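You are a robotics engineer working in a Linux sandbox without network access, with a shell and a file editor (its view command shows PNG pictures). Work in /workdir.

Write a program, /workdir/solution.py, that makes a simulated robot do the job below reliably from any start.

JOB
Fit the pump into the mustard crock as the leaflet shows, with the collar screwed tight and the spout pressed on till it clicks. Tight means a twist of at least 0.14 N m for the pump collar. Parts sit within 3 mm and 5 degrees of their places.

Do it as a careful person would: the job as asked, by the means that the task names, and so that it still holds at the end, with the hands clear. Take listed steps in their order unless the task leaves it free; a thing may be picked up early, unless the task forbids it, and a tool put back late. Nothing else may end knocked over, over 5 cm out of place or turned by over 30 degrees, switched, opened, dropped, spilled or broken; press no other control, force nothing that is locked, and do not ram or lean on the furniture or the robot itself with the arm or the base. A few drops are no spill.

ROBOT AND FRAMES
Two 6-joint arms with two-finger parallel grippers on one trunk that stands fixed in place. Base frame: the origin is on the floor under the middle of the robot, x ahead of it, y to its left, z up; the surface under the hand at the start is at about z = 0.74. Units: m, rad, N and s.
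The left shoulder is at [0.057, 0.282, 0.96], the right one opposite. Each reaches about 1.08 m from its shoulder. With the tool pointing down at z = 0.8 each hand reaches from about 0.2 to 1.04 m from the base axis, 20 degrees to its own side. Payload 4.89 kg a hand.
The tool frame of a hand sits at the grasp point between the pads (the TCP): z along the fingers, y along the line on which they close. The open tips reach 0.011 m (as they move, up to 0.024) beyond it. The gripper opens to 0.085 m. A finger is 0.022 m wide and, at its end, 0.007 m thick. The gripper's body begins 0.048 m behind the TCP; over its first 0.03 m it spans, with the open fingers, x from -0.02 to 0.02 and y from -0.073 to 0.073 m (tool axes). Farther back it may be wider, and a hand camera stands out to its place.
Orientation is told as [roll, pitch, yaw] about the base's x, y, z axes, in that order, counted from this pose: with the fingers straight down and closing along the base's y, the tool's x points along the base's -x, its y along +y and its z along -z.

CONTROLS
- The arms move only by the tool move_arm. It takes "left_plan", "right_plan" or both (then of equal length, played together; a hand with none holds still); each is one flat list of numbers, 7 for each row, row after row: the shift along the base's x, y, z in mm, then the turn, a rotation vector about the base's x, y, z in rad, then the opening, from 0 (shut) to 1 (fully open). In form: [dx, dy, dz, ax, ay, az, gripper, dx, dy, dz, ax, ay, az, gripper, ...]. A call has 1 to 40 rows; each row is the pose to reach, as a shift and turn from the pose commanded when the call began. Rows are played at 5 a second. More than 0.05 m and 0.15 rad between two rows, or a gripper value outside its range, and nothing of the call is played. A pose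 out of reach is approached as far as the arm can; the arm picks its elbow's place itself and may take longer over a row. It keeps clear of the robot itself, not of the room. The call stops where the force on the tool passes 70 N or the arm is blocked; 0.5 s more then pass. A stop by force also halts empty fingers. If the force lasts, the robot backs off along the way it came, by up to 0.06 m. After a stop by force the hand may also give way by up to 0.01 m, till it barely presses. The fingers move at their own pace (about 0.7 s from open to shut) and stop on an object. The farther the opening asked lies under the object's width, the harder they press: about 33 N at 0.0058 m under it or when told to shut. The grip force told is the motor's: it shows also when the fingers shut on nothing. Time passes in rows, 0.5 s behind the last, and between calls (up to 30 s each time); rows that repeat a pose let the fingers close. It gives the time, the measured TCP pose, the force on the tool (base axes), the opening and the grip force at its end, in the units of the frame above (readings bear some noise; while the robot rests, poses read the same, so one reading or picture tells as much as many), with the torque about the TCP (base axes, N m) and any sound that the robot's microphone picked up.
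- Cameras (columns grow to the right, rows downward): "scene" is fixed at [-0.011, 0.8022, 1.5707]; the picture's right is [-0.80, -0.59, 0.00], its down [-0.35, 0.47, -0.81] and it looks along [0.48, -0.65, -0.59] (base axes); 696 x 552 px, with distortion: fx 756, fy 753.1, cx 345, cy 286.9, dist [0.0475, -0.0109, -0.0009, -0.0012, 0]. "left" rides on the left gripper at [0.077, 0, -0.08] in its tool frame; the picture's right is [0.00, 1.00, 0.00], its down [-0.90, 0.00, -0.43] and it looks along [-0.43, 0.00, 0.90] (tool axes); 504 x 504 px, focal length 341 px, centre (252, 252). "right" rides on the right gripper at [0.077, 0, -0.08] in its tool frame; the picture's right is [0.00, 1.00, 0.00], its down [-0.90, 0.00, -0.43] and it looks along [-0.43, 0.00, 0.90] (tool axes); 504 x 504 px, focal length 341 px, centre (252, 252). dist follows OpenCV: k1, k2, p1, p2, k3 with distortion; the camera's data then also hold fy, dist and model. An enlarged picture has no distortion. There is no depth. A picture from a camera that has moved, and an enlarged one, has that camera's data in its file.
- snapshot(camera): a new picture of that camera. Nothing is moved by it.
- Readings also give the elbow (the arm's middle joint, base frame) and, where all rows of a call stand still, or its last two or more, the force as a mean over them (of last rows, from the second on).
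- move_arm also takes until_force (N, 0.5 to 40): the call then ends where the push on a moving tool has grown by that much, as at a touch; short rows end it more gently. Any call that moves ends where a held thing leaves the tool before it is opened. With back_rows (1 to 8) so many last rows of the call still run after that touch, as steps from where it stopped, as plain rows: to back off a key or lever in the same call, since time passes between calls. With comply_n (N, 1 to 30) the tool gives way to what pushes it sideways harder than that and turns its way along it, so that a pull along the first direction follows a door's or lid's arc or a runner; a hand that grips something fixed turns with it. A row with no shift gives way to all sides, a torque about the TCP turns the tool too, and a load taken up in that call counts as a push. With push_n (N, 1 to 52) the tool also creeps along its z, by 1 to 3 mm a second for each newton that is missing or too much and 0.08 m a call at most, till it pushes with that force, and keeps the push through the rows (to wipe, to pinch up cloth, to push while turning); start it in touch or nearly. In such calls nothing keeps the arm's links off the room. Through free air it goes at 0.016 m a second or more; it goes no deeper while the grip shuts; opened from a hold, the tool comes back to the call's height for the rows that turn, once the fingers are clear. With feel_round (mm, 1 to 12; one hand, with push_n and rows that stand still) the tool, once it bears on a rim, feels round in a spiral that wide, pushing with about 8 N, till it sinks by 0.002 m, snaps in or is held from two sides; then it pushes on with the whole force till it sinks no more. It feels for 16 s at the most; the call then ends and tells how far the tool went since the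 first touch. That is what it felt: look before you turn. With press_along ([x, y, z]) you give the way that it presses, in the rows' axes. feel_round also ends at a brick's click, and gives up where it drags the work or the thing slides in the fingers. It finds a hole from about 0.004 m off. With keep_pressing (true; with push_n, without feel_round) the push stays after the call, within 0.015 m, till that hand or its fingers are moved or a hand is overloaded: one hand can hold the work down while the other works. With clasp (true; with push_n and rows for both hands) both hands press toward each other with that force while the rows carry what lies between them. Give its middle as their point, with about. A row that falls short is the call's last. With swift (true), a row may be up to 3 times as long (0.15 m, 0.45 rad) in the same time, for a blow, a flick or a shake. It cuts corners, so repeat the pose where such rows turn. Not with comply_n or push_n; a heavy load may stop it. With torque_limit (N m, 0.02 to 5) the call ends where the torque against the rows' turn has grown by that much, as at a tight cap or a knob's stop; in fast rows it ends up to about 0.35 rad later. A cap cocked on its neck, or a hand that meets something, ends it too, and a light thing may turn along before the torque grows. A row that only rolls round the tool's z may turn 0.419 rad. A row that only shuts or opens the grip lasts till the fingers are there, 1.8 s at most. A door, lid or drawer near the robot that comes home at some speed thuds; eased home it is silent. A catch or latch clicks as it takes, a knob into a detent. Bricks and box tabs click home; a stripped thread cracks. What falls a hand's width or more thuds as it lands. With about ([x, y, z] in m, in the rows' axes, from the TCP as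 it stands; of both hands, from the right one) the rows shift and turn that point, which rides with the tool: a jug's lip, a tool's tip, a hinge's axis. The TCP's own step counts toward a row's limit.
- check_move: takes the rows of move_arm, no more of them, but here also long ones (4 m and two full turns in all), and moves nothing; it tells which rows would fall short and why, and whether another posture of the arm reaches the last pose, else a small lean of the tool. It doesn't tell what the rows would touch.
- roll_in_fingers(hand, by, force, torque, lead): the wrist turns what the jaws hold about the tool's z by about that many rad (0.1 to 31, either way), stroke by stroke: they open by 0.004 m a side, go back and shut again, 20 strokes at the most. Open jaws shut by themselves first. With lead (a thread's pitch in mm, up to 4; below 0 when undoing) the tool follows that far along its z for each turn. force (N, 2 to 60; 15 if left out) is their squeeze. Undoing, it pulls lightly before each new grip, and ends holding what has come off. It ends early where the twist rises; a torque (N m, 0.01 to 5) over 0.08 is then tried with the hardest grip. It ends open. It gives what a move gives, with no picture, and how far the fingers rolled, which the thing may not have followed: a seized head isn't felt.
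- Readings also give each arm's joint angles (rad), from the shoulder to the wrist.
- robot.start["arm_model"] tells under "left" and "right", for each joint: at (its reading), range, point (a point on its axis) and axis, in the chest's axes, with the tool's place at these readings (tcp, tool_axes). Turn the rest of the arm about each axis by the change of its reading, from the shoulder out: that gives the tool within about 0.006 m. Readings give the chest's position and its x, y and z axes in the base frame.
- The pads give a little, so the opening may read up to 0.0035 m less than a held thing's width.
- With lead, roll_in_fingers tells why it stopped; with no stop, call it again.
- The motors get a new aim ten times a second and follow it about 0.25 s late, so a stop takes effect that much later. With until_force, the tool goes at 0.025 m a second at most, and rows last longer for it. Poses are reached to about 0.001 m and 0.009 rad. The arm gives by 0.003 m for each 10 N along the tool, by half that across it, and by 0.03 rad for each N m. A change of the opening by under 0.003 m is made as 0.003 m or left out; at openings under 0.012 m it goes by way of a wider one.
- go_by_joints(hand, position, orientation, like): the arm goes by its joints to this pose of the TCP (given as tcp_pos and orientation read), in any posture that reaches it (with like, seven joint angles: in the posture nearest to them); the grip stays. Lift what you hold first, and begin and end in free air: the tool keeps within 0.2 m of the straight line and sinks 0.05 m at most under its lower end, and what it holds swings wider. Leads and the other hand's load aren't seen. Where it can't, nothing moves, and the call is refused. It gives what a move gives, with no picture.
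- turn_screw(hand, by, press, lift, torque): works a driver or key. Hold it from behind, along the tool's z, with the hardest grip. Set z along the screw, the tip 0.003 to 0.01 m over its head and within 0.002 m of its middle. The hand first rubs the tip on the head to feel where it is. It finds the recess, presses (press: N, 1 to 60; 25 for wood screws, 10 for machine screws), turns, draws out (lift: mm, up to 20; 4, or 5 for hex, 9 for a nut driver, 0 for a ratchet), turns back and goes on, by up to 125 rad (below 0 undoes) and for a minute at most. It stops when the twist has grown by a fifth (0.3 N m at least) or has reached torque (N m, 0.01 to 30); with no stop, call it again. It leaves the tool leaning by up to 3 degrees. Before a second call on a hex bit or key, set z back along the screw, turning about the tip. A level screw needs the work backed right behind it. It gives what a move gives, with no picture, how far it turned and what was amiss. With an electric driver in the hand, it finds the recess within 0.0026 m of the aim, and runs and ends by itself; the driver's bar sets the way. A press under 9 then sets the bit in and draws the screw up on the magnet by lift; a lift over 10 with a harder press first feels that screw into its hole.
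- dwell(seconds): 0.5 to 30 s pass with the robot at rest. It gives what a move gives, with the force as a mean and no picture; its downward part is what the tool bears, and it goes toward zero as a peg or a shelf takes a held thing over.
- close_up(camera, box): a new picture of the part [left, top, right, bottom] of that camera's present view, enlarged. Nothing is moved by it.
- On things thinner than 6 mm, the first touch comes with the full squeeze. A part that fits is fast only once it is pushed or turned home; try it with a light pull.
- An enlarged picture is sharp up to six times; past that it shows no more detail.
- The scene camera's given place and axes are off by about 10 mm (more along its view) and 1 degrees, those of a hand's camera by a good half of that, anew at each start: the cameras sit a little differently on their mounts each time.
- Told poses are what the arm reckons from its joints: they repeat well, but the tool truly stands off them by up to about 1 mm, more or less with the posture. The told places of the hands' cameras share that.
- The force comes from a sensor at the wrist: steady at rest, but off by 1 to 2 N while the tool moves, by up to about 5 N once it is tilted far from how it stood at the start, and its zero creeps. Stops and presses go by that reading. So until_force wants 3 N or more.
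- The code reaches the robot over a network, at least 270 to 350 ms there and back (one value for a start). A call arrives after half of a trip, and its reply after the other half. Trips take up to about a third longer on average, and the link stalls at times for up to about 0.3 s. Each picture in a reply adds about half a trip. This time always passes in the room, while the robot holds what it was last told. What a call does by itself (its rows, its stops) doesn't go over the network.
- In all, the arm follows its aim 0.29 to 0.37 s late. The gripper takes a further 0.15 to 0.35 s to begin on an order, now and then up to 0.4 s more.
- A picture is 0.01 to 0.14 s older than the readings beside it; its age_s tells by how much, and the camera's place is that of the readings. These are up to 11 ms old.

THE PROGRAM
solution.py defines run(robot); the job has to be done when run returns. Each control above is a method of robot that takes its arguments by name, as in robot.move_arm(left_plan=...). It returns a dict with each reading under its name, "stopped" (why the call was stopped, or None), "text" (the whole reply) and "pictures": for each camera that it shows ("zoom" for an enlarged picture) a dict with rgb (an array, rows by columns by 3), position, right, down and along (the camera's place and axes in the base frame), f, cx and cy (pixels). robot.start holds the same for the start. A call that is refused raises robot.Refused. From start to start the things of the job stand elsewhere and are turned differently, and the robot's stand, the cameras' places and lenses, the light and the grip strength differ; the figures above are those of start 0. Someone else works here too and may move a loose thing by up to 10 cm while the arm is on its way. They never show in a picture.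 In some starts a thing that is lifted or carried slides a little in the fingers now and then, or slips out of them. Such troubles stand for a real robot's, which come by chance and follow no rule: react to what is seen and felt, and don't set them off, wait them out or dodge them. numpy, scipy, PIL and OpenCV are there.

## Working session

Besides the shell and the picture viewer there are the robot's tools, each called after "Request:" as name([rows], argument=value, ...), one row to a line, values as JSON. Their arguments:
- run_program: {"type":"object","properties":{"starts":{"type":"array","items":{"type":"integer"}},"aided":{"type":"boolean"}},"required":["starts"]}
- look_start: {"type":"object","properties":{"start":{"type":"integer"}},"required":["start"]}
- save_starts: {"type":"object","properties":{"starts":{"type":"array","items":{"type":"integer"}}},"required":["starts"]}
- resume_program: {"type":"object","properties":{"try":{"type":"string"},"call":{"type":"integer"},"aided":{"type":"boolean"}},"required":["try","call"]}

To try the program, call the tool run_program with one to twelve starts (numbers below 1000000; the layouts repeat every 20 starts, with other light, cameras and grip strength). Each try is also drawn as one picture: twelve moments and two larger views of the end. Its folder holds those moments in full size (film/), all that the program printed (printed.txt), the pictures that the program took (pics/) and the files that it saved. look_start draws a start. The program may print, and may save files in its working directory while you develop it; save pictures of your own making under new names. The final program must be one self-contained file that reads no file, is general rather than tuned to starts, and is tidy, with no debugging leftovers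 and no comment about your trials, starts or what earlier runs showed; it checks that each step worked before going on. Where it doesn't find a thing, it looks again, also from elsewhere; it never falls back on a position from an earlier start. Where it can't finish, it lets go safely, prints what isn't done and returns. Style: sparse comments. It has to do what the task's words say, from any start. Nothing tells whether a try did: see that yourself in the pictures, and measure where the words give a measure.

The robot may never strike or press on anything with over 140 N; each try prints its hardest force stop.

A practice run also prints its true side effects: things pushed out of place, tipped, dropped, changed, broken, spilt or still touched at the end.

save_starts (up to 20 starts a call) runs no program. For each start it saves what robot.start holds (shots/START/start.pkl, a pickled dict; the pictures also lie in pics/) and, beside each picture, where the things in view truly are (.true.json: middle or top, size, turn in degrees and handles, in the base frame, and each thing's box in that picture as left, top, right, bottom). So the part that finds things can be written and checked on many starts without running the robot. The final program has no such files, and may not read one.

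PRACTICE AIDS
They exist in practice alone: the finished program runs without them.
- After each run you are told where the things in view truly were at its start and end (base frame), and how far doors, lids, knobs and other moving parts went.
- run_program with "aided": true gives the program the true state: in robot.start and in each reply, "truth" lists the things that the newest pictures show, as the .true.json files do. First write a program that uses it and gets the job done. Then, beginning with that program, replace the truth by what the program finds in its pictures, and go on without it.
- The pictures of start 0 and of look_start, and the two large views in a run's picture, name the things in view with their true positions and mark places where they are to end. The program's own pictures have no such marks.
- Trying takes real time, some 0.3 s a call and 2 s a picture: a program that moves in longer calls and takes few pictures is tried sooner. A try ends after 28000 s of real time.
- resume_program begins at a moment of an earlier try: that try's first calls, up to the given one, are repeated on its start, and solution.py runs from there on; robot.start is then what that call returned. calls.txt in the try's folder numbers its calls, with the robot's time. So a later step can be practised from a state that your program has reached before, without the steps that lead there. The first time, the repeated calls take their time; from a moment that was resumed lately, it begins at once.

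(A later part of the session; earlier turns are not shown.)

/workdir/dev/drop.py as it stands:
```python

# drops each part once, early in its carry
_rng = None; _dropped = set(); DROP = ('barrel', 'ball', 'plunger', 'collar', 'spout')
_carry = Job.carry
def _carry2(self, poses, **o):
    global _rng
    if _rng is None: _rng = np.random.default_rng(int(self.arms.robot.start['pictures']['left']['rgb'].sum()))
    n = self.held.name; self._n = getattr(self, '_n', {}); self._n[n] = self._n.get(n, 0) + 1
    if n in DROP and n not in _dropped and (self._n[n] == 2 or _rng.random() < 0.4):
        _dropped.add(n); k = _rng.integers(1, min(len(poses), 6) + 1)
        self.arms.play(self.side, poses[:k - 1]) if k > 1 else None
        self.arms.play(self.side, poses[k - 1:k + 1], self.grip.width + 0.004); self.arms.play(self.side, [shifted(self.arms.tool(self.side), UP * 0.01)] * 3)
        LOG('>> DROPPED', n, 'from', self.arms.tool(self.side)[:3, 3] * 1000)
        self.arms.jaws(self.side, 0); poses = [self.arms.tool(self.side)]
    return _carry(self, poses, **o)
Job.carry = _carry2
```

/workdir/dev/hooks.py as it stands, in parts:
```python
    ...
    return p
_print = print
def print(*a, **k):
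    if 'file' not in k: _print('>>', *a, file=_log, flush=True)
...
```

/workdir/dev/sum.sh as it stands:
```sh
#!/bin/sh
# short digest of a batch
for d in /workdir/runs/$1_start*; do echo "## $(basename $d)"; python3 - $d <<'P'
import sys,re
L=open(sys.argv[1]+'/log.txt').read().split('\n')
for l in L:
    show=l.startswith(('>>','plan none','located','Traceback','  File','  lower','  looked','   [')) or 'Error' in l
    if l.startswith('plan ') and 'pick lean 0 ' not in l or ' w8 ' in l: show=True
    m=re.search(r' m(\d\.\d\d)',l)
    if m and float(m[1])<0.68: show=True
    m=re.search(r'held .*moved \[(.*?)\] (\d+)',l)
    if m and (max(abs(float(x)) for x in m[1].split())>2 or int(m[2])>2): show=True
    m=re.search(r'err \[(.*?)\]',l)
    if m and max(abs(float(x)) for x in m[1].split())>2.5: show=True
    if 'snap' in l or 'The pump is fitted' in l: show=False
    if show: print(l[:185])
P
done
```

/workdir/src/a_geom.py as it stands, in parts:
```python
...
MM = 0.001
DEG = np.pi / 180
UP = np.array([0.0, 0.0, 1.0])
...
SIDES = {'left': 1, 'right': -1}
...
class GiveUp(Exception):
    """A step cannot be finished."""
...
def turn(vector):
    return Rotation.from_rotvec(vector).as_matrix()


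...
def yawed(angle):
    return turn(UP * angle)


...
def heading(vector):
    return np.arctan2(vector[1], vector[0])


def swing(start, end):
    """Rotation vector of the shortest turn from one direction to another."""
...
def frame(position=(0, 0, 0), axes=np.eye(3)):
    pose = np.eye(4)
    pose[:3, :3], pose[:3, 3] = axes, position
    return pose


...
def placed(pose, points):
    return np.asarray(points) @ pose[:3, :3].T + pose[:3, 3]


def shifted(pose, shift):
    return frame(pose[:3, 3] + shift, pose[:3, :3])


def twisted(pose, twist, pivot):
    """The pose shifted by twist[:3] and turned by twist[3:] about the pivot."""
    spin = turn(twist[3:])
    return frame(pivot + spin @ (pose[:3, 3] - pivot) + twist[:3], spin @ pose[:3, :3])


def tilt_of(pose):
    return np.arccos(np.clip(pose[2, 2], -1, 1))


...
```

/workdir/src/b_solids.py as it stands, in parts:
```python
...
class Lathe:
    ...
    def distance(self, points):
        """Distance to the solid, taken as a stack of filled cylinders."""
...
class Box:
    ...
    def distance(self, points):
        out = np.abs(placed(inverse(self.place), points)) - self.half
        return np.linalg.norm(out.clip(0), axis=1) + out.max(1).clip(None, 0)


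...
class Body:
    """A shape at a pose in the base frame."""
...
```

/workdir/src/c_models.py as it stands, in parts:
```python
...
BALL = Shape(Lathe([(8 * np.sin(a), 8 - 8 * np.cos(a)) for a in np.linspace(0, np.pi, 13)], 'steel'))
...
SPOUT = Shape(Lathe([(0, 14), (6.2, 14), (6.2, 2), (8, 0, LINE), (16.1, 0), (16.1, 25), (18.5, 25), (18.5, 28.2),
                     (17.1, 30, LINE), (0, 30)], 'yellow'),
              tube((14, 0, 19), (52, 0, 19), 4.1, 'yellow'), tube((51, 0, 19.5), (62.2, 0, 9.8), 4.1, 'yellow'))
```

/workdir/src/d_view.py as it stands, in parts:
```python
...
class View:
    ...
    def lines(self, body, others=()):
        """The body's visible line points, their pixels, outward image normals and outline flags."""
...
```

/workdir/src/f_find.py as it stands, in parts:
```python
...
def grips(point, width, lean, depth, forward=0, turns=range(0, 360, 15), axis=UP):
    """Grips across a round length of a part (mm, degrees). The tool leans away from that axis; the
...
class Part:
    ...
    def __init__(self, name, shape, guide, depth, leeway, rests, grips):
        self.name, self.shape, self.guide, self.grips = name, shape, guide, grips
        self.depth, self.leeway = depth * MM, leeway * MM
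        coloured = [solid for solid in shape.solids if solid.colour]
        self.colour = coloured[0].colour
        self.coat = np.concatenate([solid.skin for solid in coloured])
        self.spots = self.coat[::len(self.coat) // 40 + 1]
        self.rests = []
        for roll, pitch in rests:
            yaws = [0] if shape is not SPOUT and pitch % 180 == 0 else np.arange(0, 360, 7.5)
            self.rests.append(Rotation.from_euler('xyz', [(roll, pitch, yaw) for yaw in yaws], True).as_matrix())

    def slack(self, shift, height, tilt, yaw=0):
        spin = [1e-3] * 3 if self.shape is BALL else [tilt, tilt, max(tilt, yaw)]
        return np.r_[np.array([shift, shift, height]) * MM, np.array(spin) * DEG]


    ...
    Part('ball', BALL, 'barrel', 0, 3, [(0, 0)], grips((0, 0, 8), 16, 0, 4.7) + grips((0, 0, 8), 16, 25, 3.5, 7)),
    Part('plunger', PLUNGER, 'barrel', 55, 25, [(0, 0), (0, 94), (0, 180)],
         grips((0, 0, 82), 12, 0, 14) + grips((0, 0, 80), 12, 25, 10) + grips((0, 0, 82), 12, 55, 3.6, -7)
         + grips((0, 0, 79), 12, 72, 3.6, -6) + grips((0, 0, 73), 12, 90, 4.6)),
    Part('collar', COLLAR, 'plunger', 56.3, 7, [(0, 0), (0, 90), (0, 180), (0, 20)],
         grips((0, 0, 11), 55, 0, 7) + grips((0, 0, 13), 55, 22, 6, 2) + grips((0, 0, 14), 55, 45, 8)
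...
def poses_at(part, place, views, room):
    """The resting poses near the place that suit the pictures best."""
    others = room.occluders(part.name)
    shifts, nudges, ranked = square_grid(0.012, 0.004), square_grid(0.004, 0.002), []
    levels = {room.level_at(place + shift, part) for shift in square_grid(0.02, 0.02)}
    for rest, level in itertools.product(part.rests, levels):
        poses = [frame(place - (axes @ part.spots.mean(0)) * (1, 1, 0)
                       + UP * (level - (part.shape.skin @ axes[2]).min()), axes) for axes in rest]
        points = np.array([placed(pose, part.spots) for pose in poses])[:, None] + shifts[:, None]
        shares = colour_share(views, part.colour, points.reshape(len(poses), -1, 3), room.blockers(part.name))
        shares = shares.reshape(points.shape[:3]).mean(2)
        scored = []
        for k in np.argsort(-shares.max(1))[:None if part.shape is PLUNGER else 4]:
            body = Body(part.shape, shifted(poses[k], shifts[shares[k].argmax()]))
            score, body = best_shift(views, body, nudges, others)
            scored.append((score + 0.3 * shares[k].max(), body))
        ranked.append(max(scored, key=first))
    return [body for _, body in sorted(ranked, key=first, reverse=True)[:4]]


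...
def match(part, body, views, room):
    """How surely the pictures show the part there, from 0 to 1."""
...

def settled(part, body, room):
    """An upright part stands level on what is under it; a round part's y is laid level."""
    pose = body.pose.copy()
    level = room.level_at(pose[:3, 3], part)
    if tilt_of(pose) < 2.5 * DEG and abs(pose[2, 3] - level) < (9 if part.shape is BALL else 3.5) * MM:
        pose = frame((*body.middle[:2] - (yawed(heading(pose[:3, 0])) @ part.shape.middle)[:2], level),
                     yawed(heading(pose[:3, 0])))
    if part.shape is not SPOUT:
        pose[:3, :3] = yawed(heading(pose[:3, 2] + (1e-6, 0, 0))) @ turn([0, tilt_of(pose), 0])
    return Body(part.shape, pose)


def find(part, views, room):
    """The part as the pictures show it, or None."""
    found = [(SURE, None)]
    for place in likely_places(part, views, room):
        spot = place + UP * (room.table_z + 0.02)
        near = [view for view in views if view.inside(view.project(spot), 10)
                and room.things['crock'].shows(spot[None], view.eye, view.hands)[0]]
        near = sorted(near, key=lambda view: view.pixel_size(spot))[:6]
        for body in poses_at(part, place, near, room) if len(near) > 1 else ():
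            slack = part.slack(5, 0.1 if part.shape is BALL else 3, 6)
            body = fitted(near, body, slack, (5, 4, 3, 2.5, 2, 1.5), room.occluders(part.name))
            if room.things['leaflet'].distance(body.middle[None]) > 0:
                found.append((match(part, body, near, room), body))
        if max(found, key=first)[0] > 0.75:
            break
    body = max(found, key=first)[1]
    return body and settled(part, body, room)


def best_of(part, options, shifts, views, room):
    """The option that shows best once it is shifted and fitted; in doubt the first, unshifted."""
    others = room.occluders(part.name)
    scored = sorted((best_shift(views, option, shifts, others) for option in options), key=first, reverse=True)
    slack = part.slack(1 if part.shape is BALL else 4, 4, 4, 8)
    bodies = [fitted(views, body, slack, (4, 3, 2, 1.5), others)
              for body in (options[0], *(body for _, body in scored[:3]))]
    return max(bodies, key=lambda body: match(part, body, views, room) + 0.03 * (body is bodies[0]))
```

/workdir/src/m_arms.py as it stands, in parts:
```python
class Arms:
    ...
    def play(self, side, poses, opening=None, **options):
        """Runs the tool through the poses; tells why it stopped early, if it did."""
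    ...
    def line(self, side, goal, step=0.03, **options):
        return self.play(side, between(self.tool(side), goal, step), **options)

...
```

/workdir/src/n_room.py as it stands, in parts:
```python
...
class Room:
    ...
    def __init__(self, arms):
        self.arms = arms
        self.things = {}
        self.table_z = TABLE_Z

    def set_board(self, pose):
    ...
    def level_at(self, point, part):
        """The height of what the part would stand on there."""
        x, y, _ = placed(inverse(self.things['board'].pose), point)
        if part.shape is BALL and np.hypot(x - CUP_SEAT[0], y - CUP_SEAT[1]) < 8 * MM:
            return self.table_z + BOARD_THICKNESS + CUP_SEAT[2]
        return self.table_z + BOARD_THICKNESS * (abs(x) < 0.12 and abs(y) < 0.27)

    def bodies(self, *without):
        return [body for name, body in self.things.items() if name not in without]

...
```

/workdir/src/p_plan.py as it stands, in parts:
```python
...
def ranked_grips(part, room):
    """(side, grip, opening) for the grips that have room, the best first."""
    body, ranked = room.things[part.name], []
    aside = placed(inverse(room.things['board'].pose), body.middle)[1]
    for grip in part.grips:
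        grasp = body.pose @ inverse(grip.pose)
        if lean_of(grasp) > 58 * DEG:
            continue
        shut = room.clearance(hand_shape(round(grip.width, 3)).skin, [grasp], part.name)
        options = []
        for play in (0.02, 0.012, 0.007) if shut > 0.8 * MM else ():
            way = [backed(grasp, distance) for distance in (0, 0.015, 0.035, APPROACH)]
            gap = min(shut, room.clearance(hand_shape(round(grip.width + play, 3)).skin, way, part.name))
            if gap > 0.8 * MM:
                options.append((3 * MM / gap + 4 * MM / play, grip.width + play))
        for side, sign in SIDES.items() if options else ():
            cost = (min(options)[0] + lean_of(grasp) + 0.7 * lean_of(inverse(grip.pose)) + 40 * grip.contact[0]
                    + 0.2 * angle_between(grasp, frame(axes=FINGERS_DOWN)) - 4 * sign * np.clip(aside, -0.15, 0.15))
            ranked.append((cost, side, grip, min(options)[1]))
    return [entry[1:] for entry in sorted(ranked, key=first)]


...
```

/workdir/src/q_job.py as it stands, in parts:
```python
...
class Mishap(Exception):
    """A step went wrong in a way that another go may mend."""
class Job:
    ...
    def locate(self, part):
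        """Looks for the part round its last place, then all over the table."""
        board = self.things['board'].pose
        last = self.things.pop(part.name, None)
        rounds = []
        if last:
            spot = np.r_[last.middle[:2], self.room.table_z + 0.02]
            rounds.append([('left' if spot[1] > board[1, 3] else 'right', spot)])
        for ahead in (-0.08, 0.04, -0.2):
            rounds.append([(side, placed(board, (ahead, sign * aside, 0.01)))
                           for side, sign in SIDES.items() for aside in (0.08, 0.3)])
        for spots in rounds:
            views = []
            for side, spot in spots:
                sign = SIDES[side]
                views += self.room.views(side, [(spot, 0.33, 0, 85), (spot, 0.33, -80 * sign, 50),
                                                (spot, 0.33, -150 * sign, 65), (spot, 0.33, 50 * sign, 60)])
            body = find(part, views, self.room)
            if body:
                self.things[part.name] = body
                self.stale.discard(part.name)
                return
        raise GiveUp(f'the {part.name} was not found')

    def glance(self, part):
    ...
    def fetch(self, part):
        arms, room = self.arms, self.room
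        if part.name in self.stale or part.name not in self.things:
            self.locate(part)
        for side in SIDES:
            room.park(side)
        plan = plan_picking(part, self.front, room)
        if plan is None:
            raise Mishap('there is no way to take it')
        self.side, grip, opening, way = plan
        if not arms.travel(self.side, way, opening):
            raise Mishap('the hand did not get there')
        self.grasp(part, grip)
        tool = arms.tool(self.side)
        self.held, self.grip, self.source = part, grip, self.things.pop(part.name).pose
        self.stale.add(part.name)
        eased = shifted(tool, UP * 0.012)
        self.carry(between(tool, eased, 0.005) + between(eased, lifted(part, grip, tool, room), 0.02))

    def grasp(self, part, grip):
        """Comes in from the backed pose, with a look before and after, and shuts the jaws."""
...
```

View /tmp/a.png

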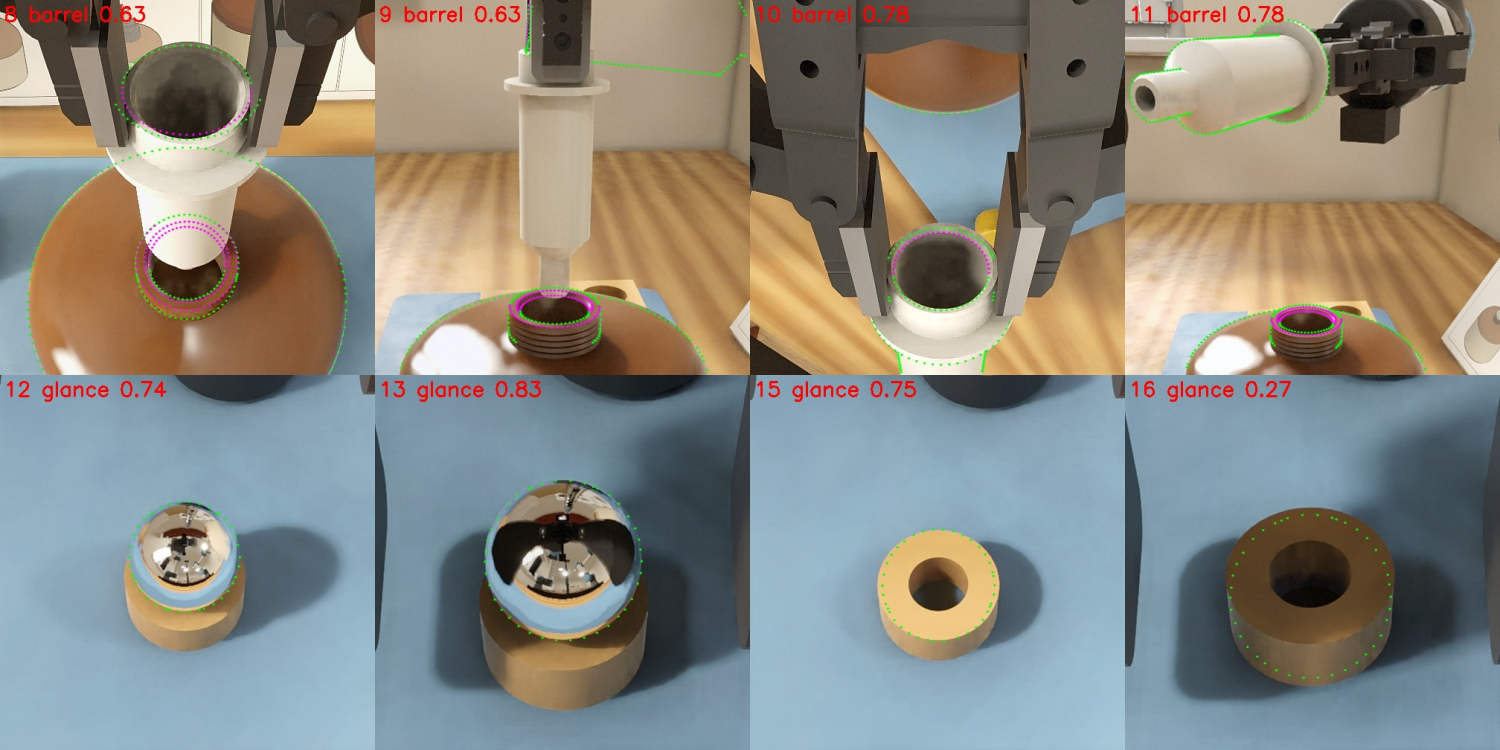

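```bash
cd /workdir; python3 - <<'E'
p='src/f_find.py'; s=open(p).read()
old=s[s.index("def settled("):s.index("def find(")]
new='''def settled(part, body, room):
    """Lays the body exactly in a resting pose that it is near to, and on what is under it."""
    axes, tilt = body.pose[:3, :3], tilt_of(body.pose)
    if part.shape is not SPOUT:
        tilt = next((pitch * DEG for _, pitch in part.rests if abs(pitch * DEG - tilt) < 2.5 * DEG), tilt)
        axes = yawed(heading(axes[:, 2]) * (tilt > 0)) @ turn([0, tilt, 0])
    elif tilt < 2.5 * DEG:
        axes = yawed(heading(axes[:, 0]))
    pose = frame(body.middle - axes @ part.shape.middle, axes)
    lowest = min(placed(pose, part.shape.skin), key=lambda point: point[2])
    over = lowest[2] - room.level_at(lowest, part)
    return Body(part.shape, shifted(pose, -UP * over * (abs(over) < (9 if part.shape is BALL else 3.5) * MM)))


def alike(body, known):
    return (body.shape is known.shape and np.linalg.norm(body.middle - known.middle) < 0.01
            and body.pose[:3, 2] @ known.pose[:3, 2] > 0.95)


'''
s=s.replace(old,new)
s=s.replace('''            if room.things['leaflet'].distance(body.middle[None]) > 0:
''','''            doubtful = any(alike(body, known) for known in room.false_sightings)
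            if not doubtful and room.things['leaflet'].distance(body.middle[None]) > 0:
''')
old=s[s.index("        self.rests = []"):s.index("    def slack(")]
new='''        self.rests = rests

    def resting_axes(self):
        for roll, pitch in self.rests:
            yaws = [0] if self.shape is not SPOUT and pitch % 180 == 0 else np.arange(0, 360, 7.5)
            yield Rotation.from_euler('xyz', [(roll, pitch, yaw) for yaw in yaws], True).as_matrix()

'''
s=s.replace(old,new).replace("itertools.product(part.rests, levels)","itertools.product(part.resting_axes(), levels)")
s=s.replace("(0, 94), (0, 180)","(0, 94.3), (0, 180)")
s=s.replace("grips((0, 0, 73), 12, 90, 4.6))","grips((0, 0, 73), 12, 90, 4.6)\n         + grips((0, 0, 60), 12, 90, 5.5) + grips((0, 0, 47), 12, 90, 6.5))")
old=s[s.index("    return max(bodies, key=lambda body: match"):]
new='''    shown = np.array([sum(len(view.lines(body, others)[0]) for view in views) for body in bodies])
    swung = np.array([np.linalg.norm(swing(body.pose[:3, 2], options[0].pose[:3, 2])) for body in bodies])
    scores = [match(part, body, views, room) for body in bodies] * np.sqrt(shown / (shown.max() + 1)) - 0.1 * swung
    scores[0] += 0.03
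    return bodies[scores.argmax()]
'''
s=s.replace(old,new)
open(p,'w').write(s)
p='src/n_room.py'; s=open(p).read()
s=s.replace("        self.things = {}\n","        self.things = {}\n        self.false_sightings = []\n")
open(p,'w').write(s)
p='src/q_job.py'; s=open(p).read()
s=s.replace('''        raise GiveUp(f'the {part.name} was not found')
''','''        if not self.room.false_sightings:
            raise GiveUp(f'the {part.name} was not found')
        self.room.false_sightings.clear()
        raise Mishap('it shows nowhere else')
''')
s=s.replace('''            self.locate(part)
        for side in SIDES:
''','''            self.locate(part)
        # Till the jaws have proved it, this may be a false sighting.
        room.false_sightings.append(self.things[part.name])
        for side in SIDES:
''')
s=s.replace('''        self.grasp(part, grip)
        tool = arms.tool(self.side)
''','''        self.grasp(part, grip)
        room.false_sightings.pop()
        tool = arms.tool(self.side)
''')
open(p,'w').write(s)
p='src/p_plan.py'; s=open(p).read()
s=s.replace("+ 40 * grip.contact[0]\n","+ 40 * grip.contact[0]\n                    - 10 * grip.contact[2]\n")
open(p,'w').write(s)
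p='dev/hooks.py'; s=open(p).read()
s=s.replace("_print = print\n",'''_find = find; _nf = [0]
def find(part, views, room):
    if _nf[0] >= 5 or _nf[0] == 4:
        pickle.dump(dict(part=part.name, views=[dict(rgb=v.raw, f=v.f, cx=v.centre[0] + .5, cy=v.centre[1] + .5, side=v.side, tool=v.tool, pose=v.pose, hands=[(0.085, h.pose) for h in v.hands]) for v in views], mounts=room.arms.mounts, things={n: b.pose for n, b in room.things.items()}, truth=dict(_T), reading={k: v for k, v in room.arms.reading.items() if k != 'pictures'}), open(f'find{_nf[0]:02d}.pkl', 'wb'))
    _nf[0] += 1
    return _find(part, views, room)
_print = print
''')
open(p,'w').write(s)
p='dev/drop.py'; s=open(p).read()
s=s.replace("        self.arms.play(self.side, poses[k - 1:k + 1], self.grip.width + 0.004);","""        if n != 'ball' and TUMBLE:
            t = self.arms.tool(self.side); a = _rng.uniform(0, 6.28); g = twisted(shifted(t, UP * max(0, 0.93 - t[2, 3])), np.r_[0, 0, 0, np.cos(a), np.sin(a), 0] * _rng.uniform(0.4, 0.9), t[:3, 3])
            g = shifted(g, (-0.06, 0, 0)); self.arms.line(self.side, shifted(t, UP * max(0, 0.93 - t[2, 3]))); self.arms.line(self.side, g); poses = [g] * (k + 2)
        self.arms.play(self.side, poses[k - 1:k + 1], self.grip.width + 0.004);""").replace("_rng = None;","TUMBLE = True; _rng = None;")
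open(p,'w').write(s)
E
dev/mk.sh dev/hooks.py dev/drop.py
```

```text
1683 solution.py
```

Request:
run_program(starts=[6,8,12,15,17,18], aided=true)

```text
start 6: the program ran to its end; ended at 1707 s after 1081 calls; force stops 0; side effects: pump ball on the floor; picture: runs/022_start6/film.png
truly, at the start (base frame, m): pump barrel middle [0.588, 0.365, 0.793], turned -71.0 degrees; valve ball middle [0.532, 0.225, 0.767], turned -90.0 degrees; pump plunger middle [0.518, 0.307, 0.798], turned 73.0 degrees; pump collar middle [0.623, -0.097, 0.769], turned -159.0 degrees; pump spout middle [0.532, -0.117, 0.767], turned 160.0 degrees; mustard crock middle [0.592, 0.085, 0.809], turned -90.0 degrees; blue prep board middle [0.592, 0.085, 0.771], turned -90.0 degrees; mustard pump leaflet middle [0.849, 0.131, 0.873], turned -94.0 degrees
truly, at the end (base frame, m): pump barrel middle [0.592, 0.085, 0.828], turned 180.0 degrees; pump plunger middle [0.518, 0.307, 0.798], turned 73.0 degrees; pump collar middle [0.623, -0.097, 0.769], turned -159.0 degrees; pump spout middle [0.532, -0.117, 0.767], turned 160.0 degrees
barrel: it slipped out of the fingers
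ball: it slipped out of the fingers
ball: it is not where it was
ball: there is no way to take it
ball: there is no way to take it
ball: it shows nowhere else
ball: it is not where it was
ball: there is no way to take it
ball: it shows nowhere else
ball: it is not where it was
ball: there is no way to take it
Stopped: the ball went wrong too often. Not done: fit the ball, fit the plunger, fit the collar, screw the collar tight, fit the spout, press the spout on

start 8: the program ran to its end; ended at 2497 s after 1522 calls; force stops 0; side effects: pump ball on the floor; picture: runs/022_start8/film.png
truly, at the start (base frame, m): pump barrel middle [0.739, 0.124, 0.805], turned 95.0 degrees; valve ball middle [0.582, 0.075, 0.767], turned -90.0 degrees; pump plunger middle [0.629, 0.067, 0.798], turned 86.0 degrees; pump collar middle [0.748, -0.203, 0.769], turned -85.0 degrees; pump spout middle [0.597, -0.195, 0.767], turned 53.0 degrees; mustard crock middle [0.642, -0.065, 0.809], turned -90.0 degrees; blue prep board middle [0.642, -0.065, 0.771], turned -90.0 degrees
truly, at the end (base frame, m): pump barrel middle [0.642, -0.065, 0.828], turned 16.0 degrees; pump plunger middle [0.63, 0.066, 0.798], turned 88.0 degrees; pump collar middle [0.748, -0.203, 0.769], turned -85.0 degrees; pump spout middle [0.597, -0.195, 0.767], turned 53.0 degrees
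barrel: it slipped out of the fingers
barrel: there is no way to take it
barrel: it shows nowhere else
ball: it slipped out of the fingers
ball: it is not where it was
ball: it shows nowhere else
ball: it is not where it was
ball: it shows nowhere else
ball: it is not where it was
ball: it shows nowhere else
ball: it is not where it was
ball: it shows nowhere else
ball: it is not where it was
Stopped: the ball went wrong too often. Not done: fit the ball, fit the plunger, fit the collar, screw the collar tight, fit the spout, press the spout on

start 12: the program ran to its end; ended at 1525 s after 956 calls; force stops 0; side effects: none; picture: runs/022_start12/film.png
truly, at the start (base frame, m): pump barrel middle [0.609, 0.268, 0.793], turned 118.0 degrees; valve ball middle [0.532, 0.125, 0.767], turned -90.0 degrees; pump plunger middle [0.486, 0.154, 0.798], turned -95.0 degrees; pump collar middle [0.633, -0.218, 0.769], turned 104.0 degrees; pump spout middle [0.476, -0.168, 0.767], turned -94.0 degrees; mustard crock middle [0.592, -0.015, 0.809], turned -90.0 degrees; blue prep board middle [0.592, -0.015, 0.771], turned -90.0 degrees
truly, at the end (base frame, m): pump barrel middle [0.593, -0.014, 0.828], turned -2.0 degrees; pump plunger middle [0.486, 0.154, 0.798], turned -95.0 degrees; pump collar middle [0.633, -0.218, 0.769], turned 104.0 degrees; pump spout middle [0.476, -0.168, 0.767], turned -94.0 degrees
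barrel: it slipped out of the fingers
barrel: it is not where it was
ball: it slipped out of the fingers
ball: it is not where it was
ball: there is no way to take it
ball: there is no way to take it
ball: there is no way to take it
ball: there is no way to take it
ball: it shows nowhere else
ball: it is not where it was
ball: there is no way to take it
ball: there is no way to take it
Stopped: the ball went wrong too often. Not done: fit the ball, fit the plunger, fit the collar, screw the collar tight, fit the spout, press the spout on

start 15: the program ran to its end; ended at 2740 s after 1703 calls; force stops 0; side effects: none; picture: runs/022_start15/film.png
truly, at the start (base frame, m): pump barrel middle [0.75, 0.176, 0.805], turned 93.0 degrees; valve ball middle [0.582, 0.175, 0.767], turned -90.0 degrees; pump plunger middle [0.587, 0.26, 0.798], turned -172.0 degrees; pump collar middle [0.71, -0.14, 0.769], turned -54.0 degrees; pump spout middle [0.605, -0.247, 0.767], turned 12.0 degrees; mustard crock middle [0.642, 0.035, 0.809], turned -90.0 degrees; blue prep board middle [0.642, 0.035, 0.771], turned -90.0 degrees; mustard pump leaflet middle [0.903, 0.052, 0.873], turned -88.0 degrees
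truly, at the end (base frame, m): pump barrel middle [0.642, 0.035, 0.828], turned 135.0 degrees; valve ball middle [0.582, 0.175, 0.767], turned -90.0 degrees; pump plunger middle [0.587, 0.26, 0.798], turned -172.0 degrees; pump collar middle [0.71, -0.14, 0.769], turned -54.0 degrees; pump spout middle [0.605, -0.247, 0.767], turned 12.0 degrees
barrel: it slipped out of the fingers
barrel: there is no way to take it
barrel: there is no way to take it
barrel: it shows nowhere else
ball: there is no way to take it
ball: there is no way to take it
ball: it shows nowhere else
ball: there is no way to take it
ball: there is no way to take it
ball: it shows nowhere else
ball: there is no way to take it
ball: it shows nowhere else
ball: there is no way to take it
ball: it shows nowhere else
Stopped: the ball went wrong too often. Not done: fit the ball, fit the plunger, fit the collar, screw the collar tight, fit the spout, press the spout on

start 17: the program ran to its end; ended at 1130 s after 619 calls; force stops 0; side effects: pump spout is still touched; picture: runs/022_start17/film.png
truly, at the start (base frame, m): pump barrel middle [0.626, 0.157, 0.805], turned -122.0 degrees; valve ball middle [0.532, 0.075, 0.767], turned -90.0 degrees; pump plunger middle [0.479, 0.049, 0.798], turned 166.0 degrees; pump collar middle [0.579, -0.253, 0.769], turned -26.0 degrees; pump spout middle [0.437, -0.058, 0.752], turned -110.0 degrees; mustard crock middle [0.592, -0.065, 0.809], turned -90.0 degrees; blue prep board middle [0.592, -0.065, 0.771], turned -90.0 degrees; mustard pump leaflet middle [0.864, -0.063, 0.873], turned -87.0 degrees
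truly, at the end (base frame, m): pump plunger middle [0.592, -0.067, 0.873], turned -131.0 degrees; pump collar middle [0.592, -0.066, 0.872], turned -41.0 degrees
barrel: it slipped out of the fingers
ball: it slipped out of the fingers
plunger: it slipped out of the fingers
collar: it slipped out of the fingers
spout: it slipped out of the fingers
Stopped: the spout was not found. Not done: fit the spout, press the spout on

start 18: the program ran to its end; ended at 407 s after 253 calls; force stops 0; side effects: none; picture: runs/022_start18/film.png
truly, at the start (base frame, m): pump barrel middle [0.707, 0.273, 0.805], turned -132.0 degrees; valve ball middle [0.582, 0.175, 0.767], turned -90.0 degrees; pump plunger middle [0.618, 0.169, 0.798], turned -102.0 degrees; pump collar middle [0.653, -0.223, 0.769], turned -123.0 degrees; pump spout middle [0.557, -0.204, 0.767], turned 177.0 degrees; mustard crock middle [0.642, 0.035, 0.809], turned -90.0 degrees; blue prep board middle [0.642, 0.035, 0.771], turned -90.0 degrees
truly, at the end (base frame, m): pump barrel middle [0.864, 0.473, 0.758], turned -90.0 degrees; valve ball middle [0.582, 0.175, 0.767], turned -90.0 degrees; pump plunger middle [0.618, 0.169, 0.798], turned -102.0 degrees; pump collar middle [0.653, -0.223, 0.769], turned -123.0 degrees; pump spout middle [0.557, -0.204, 0.767], turned 177.0 degrees
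barrel: it slipped out of the fingers
Stopped: the barrel was not found. Not done: fit the barrel, fit the ball, fit the plunger, fit the collar, screw the collar tight, fit the spout, press the spout on
```

```bash
cd /workdir; dev/sum.sh 022 | grep -v "looked again\|seat .* m0.[0-3]\|thud\|held thing\|slipped\|not where\|no way\|nowhere" | awk '/^##/{n=0} {n++; if(n<=15) print}' | cut -c1-135; grep -h "^end" runs/022_start12/log.txt
```

```text
## 022_start12
>> DROPPED barrel from [575.5 263.5 926.9]
located barrel None err [ 31.7 -33.7  36.4] tilt 6.2/85 [316.7 414.5 794.5]
plan barrel left w31 open 51 pick lean 6 x [-1.   0.   0.1] z [-0.1 -0.  -1. ] place lean 0 0.5s
  glance o4 barrel m0.09 e0.08 err [ 31.5 -30.4  36.4] tilt 6.3/85
located barrel None err [-5.5  8.   0.8] tilt 85.0/85 [279.3 456.  758.8]
plan barrel left w31 open 51 pick lean 16 x [-0.6  0.8  0.1] z [-0.3 -0.1 -1. ] place lean 90 2.5s
>> DROPPED ball from [592.7 -12.5 965.1]
located ball None err [506.1 -94.6 714. ] tilt 0.0/65 [532.1 125.4 768. ]
  glance o20 ball m0.79 e0.72 err [502.4 -95.  714. ] tilt 0.0/65
  glance o21 ball m0.29 e0.17 err [497.4 -95.2 714.1] tilt 0.0/65
located ball None err [462.3 -70.5 707. ] tilt 0.0/65 [488.3 149.5 761. ]
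plan none ball 0.1s
located ball None err [ 452.  -410.8  695. ] tilt 0.0/65 [ 478.1 -190.8  749. ]
plan none ball 0.1s
## 022_start15
>> DROPPED barrel from [701.  185.5 934.6]
located barrel None err [ 0.4  0.2 -0.4] tilt 85.0/85 [701.6 120.4 769.5]
plan none barrel 0.1s
located barrel None err [-19.6   3.9  -0.4] tilt 85.0/85 [681.5 124.1 769.5]
plan none barrel 0.0s
located barrel None err [ 0.6  0.5 -0.4] tilt 85.0/85 [701.8 120.7 769.5]
plan barrel left w31 open 38 pick lean 21 x [-0.9  0.2  0.2] z [-0.3 -0.2 -0.9] place lean 70 0.1s
  measure o12 held barrel 2 m0.67 moved [ 0.6 -0.3  0.6] 0 off [-0.2  1.7 44.7] err [-0.6 -0.4 -1. ] tilt 0.7/1 | guide [-0.9 -1.6  0.3
  measure o14 held barrel 2 m0.66 moved [ 0.1 -0.9  0.4] 0 off [ 0.2 -1.   7.8] err [-0.1 -1.3  0.1] tilt 0.1/0 | guide [-0.2 -1.5  0.3
plan none ball 0.1s
located ball None err [ 9.  93.4 -7.3] tilt 0.0/0 [591.1 268.4 759.7]
plan none ball 0.1s
located ball None err [ 0.9 -0.8 -0.3] tilt 0.0/0 [582.9 174.2 766.7]
plan none ball 0.1s
## 022_start17
>> DROPPED barrel from [531.  128.  919.2]
located barrel None err [ 0.6 -0.7  0.7] tilt 89.9/90 [516.6 145.1 773.7]
>> DROPPED ball from [532.2  74.4 808.4]
located ball None err [ 0.7 -2.9  0.4] tilt 0.0/3 [532.8  72.2 767.4]
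>> DROPPED plunger from [367.6  57.2 918.8]
located plunger None err [-0.2 -1.3  0.8] tilt 94.3/94 [343.8  61.7 749.8]
plan plunger left w12 open 32 pick lean 4 x [-1.   0.2 -0.1] z [ 0.1 -0.  -1. ] place lean 90 1.0s
>> DROPPED collar from [ 629.1 -260.9  891.8]
located collar None err [ 0.1 -0.2  1. ] tilt 0.0/0 [ 597.1 -256.2  770. ]
plan spout left w8 open 28 pick lean 12 x [-0.  -1.   0.2] z [-0.1 -0.2 -1. ] place lean 90 0.9s
>> DROPPED spout from [328.3  -3.3 920.7]
located spout the spout was not found  None
>> Stopped: the spout was not found. Not done: fit the spout, press the spout on
## 022_start18
>> DROPPED barrel from [641.8 272.  939. ]
located barrel the barrel was not found  None
>> Stopped: the barrel was not found. Not done: fit the barrel, fit the ball, fit the plunger, fit the collar, screw the collar tight, 
## 022_start6
>> DROPPED barrel from [542.1 373.  935.6]
located barrel None err [ 0.   0.3 -0. ] tilt 85.0/85 [599.  450.5 758. ]
plan barrel left w31 open 51 pick lean 15 x [-0.7 -0.7  0.3] z [-0.2 -0.2 -1. ] place lean 70 4.8s
>> DROPPED ball from [547.  189.3 965. ]
located ball None err [912.8 697.5 759.1] tilt 0.0/93 [531.9 225.5 767.1]
  glance o15 ball m0.80 e0.73 err [908.9 697.1 759.1] tilt 0.0/93
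  glance o16 ball m0.29 e0.17 err [904.3 697.3 759.3] tilt 0.0/93
located ball None err [899.9 774.2 752.1] tilt 0.0/93 [519.  302.3 760.1]
plan none ball 0.1s
located ball None err [899.1 784.3 752.1] tilt 0.0/93 [518.2 312.3 760.1]
plan none ball 0.1s
located ball None err [912.9 697.3 759.1] tilt 0.0/93 [531.9 225.3 767.1]
  glance o21 ball m0.79 e0.72 err [909.1 697.6 759.1] tilt 0.0/93
  glance o22 ball m0.29 e0.17 err [904.6 697.3 759.3] tilt 0.0/93
## 022_start8
>> DROPPED barrel from [646.8  60.6 967.9]
located barrel None err [  1.    5.4 -11.8] tilt 85.0/90 [610.8 162.6 769.2]
plan none barrel 0.0s
located barrel None err [ 0.3  2.4 -3.1] tilt 89.5/90 [610.1 159.5 777.9]
plan barrel left w31 open 51 pick lean 20 x [-0.1 -0.9  0.3] z [-0.  -0.3 -0.9] place lean 70 0.2s
  measure o10 held barrel 2 m0.72 moved [0.8 0.2 0.9] 3 off [ 0.5  1.3 46.7] err [-0.7 -0.7 -0.4] tilt 2.9/3 | guide [-0.2 -1.1 -0.1]  
>> DROPPED ball from [626.1 -31.2 963.7]
located ball None err [-234.3 -730.9  758.3] tilt 0.0/154 [581.7  75.1 766.3]
  glance o19 ball m0.74 e0.65 err [-238.  -731.1  758.3] tilt 0.0/154
  glance o20 ball m0.27 e0.17 err [-242.6 -731.3  758.5] tilt 0.0/154
located ball None err [-233.8 -731.1  758.3] tilt 0.0/154 [582.2  74.9 766.3]
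  glance o23 ball m0.74 e0.65 err [-238.2 -731.3  758.3] tilt 0.0/154
  glance o24 ball m0.28 e0.17 err [-242.7 -731.2  758.5] tilt 0.0/154
located ball None err [-234.  -731.   758.3] tilt 0.0/154 [582.1  75.  766.3]
end [('barrel', [0.593, -0.014, 0.828], -2.0, 0), ('ball', [0.026, 0.22, 0.054], -119.0, 65), ('plunger', [0.486, 0.154, 0.798], -95.0, 0), ('collar', [0.633, -0.218, 0.769], 104.0, 0), ('spout', [0.476, -0.168, 0.767], -94.0, 0), ('crock', [0.592, -0.015, 0.809], -90.0, 0)]
```

```bash
cd /workdir; ls; wc -l src/*.py; cat dev/mk.sh; cat dev/sum.sh; ls runs | tail -20
```

```text
__pycache__
dev
pics
runs
shots
solution.py
src
start0
  102 src/a_geom.py
  175 src/b_solids.py
   52 src/c_models.py
  151 src/d_view.py
   97 src/e_fit.py
  180 src/f_find.py
   65 src/k_chain.py
   76 src/m_arms.py
   92 src/n_room.py
   51 src/o_survey.py
  117 src/p_plan.py
  416 src/q_job.py
 1574 total
#!/bin/sh
cd /workdir && cat src/*.py "$@" > solution.py && python3 -m py_compile solution.py && wc -l solution.py
#!/bin/sh
# short digest of a batch
for d in /workdir/runs/$1_start*; do echo "## $(basename $d)"; python3 - $d <<'P'
import sys,re
L=open(sys.argv[1]+'/log.txt').read().split('\n')
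for l in L:
    show=l.startswith(('>>','plan none','located','Traceback','  File','  lower','  looked','   [')) or 'Error' in l
    if l.startswith('plan ') and 'pick lean 0 ' not in l or ' w8 ' in l: show=True
    m=re.search(r' m(\d\.\d\d)',l)
    if m and float(m[1])<0.68: show=True
    m=re.search(r'held .*moved \[(.*?)\] (\d+)',l)
    if m and (max(abs(float(x)) for x in m[1].split())>2 or int(m[2])>2): show=True
    m=re.search(r'err \[(.*?)\]',l)
    if m and max(abs(float(x)) for x in m[1].split())>2.5: show=True
    if 'snap' in l or 'The pump is fitted' in l: show=False
    if show: print(l[:185])
P
done
019_start4
019_start9
020_start0
020_start1
020_start11
020_start13
020_start16
020_start5
021_start12
021_start14
021_start15
021_start6
021_start7
021_start8
022_start12
022_start15
022_start17
022_start18
022_start6
022_start8
```

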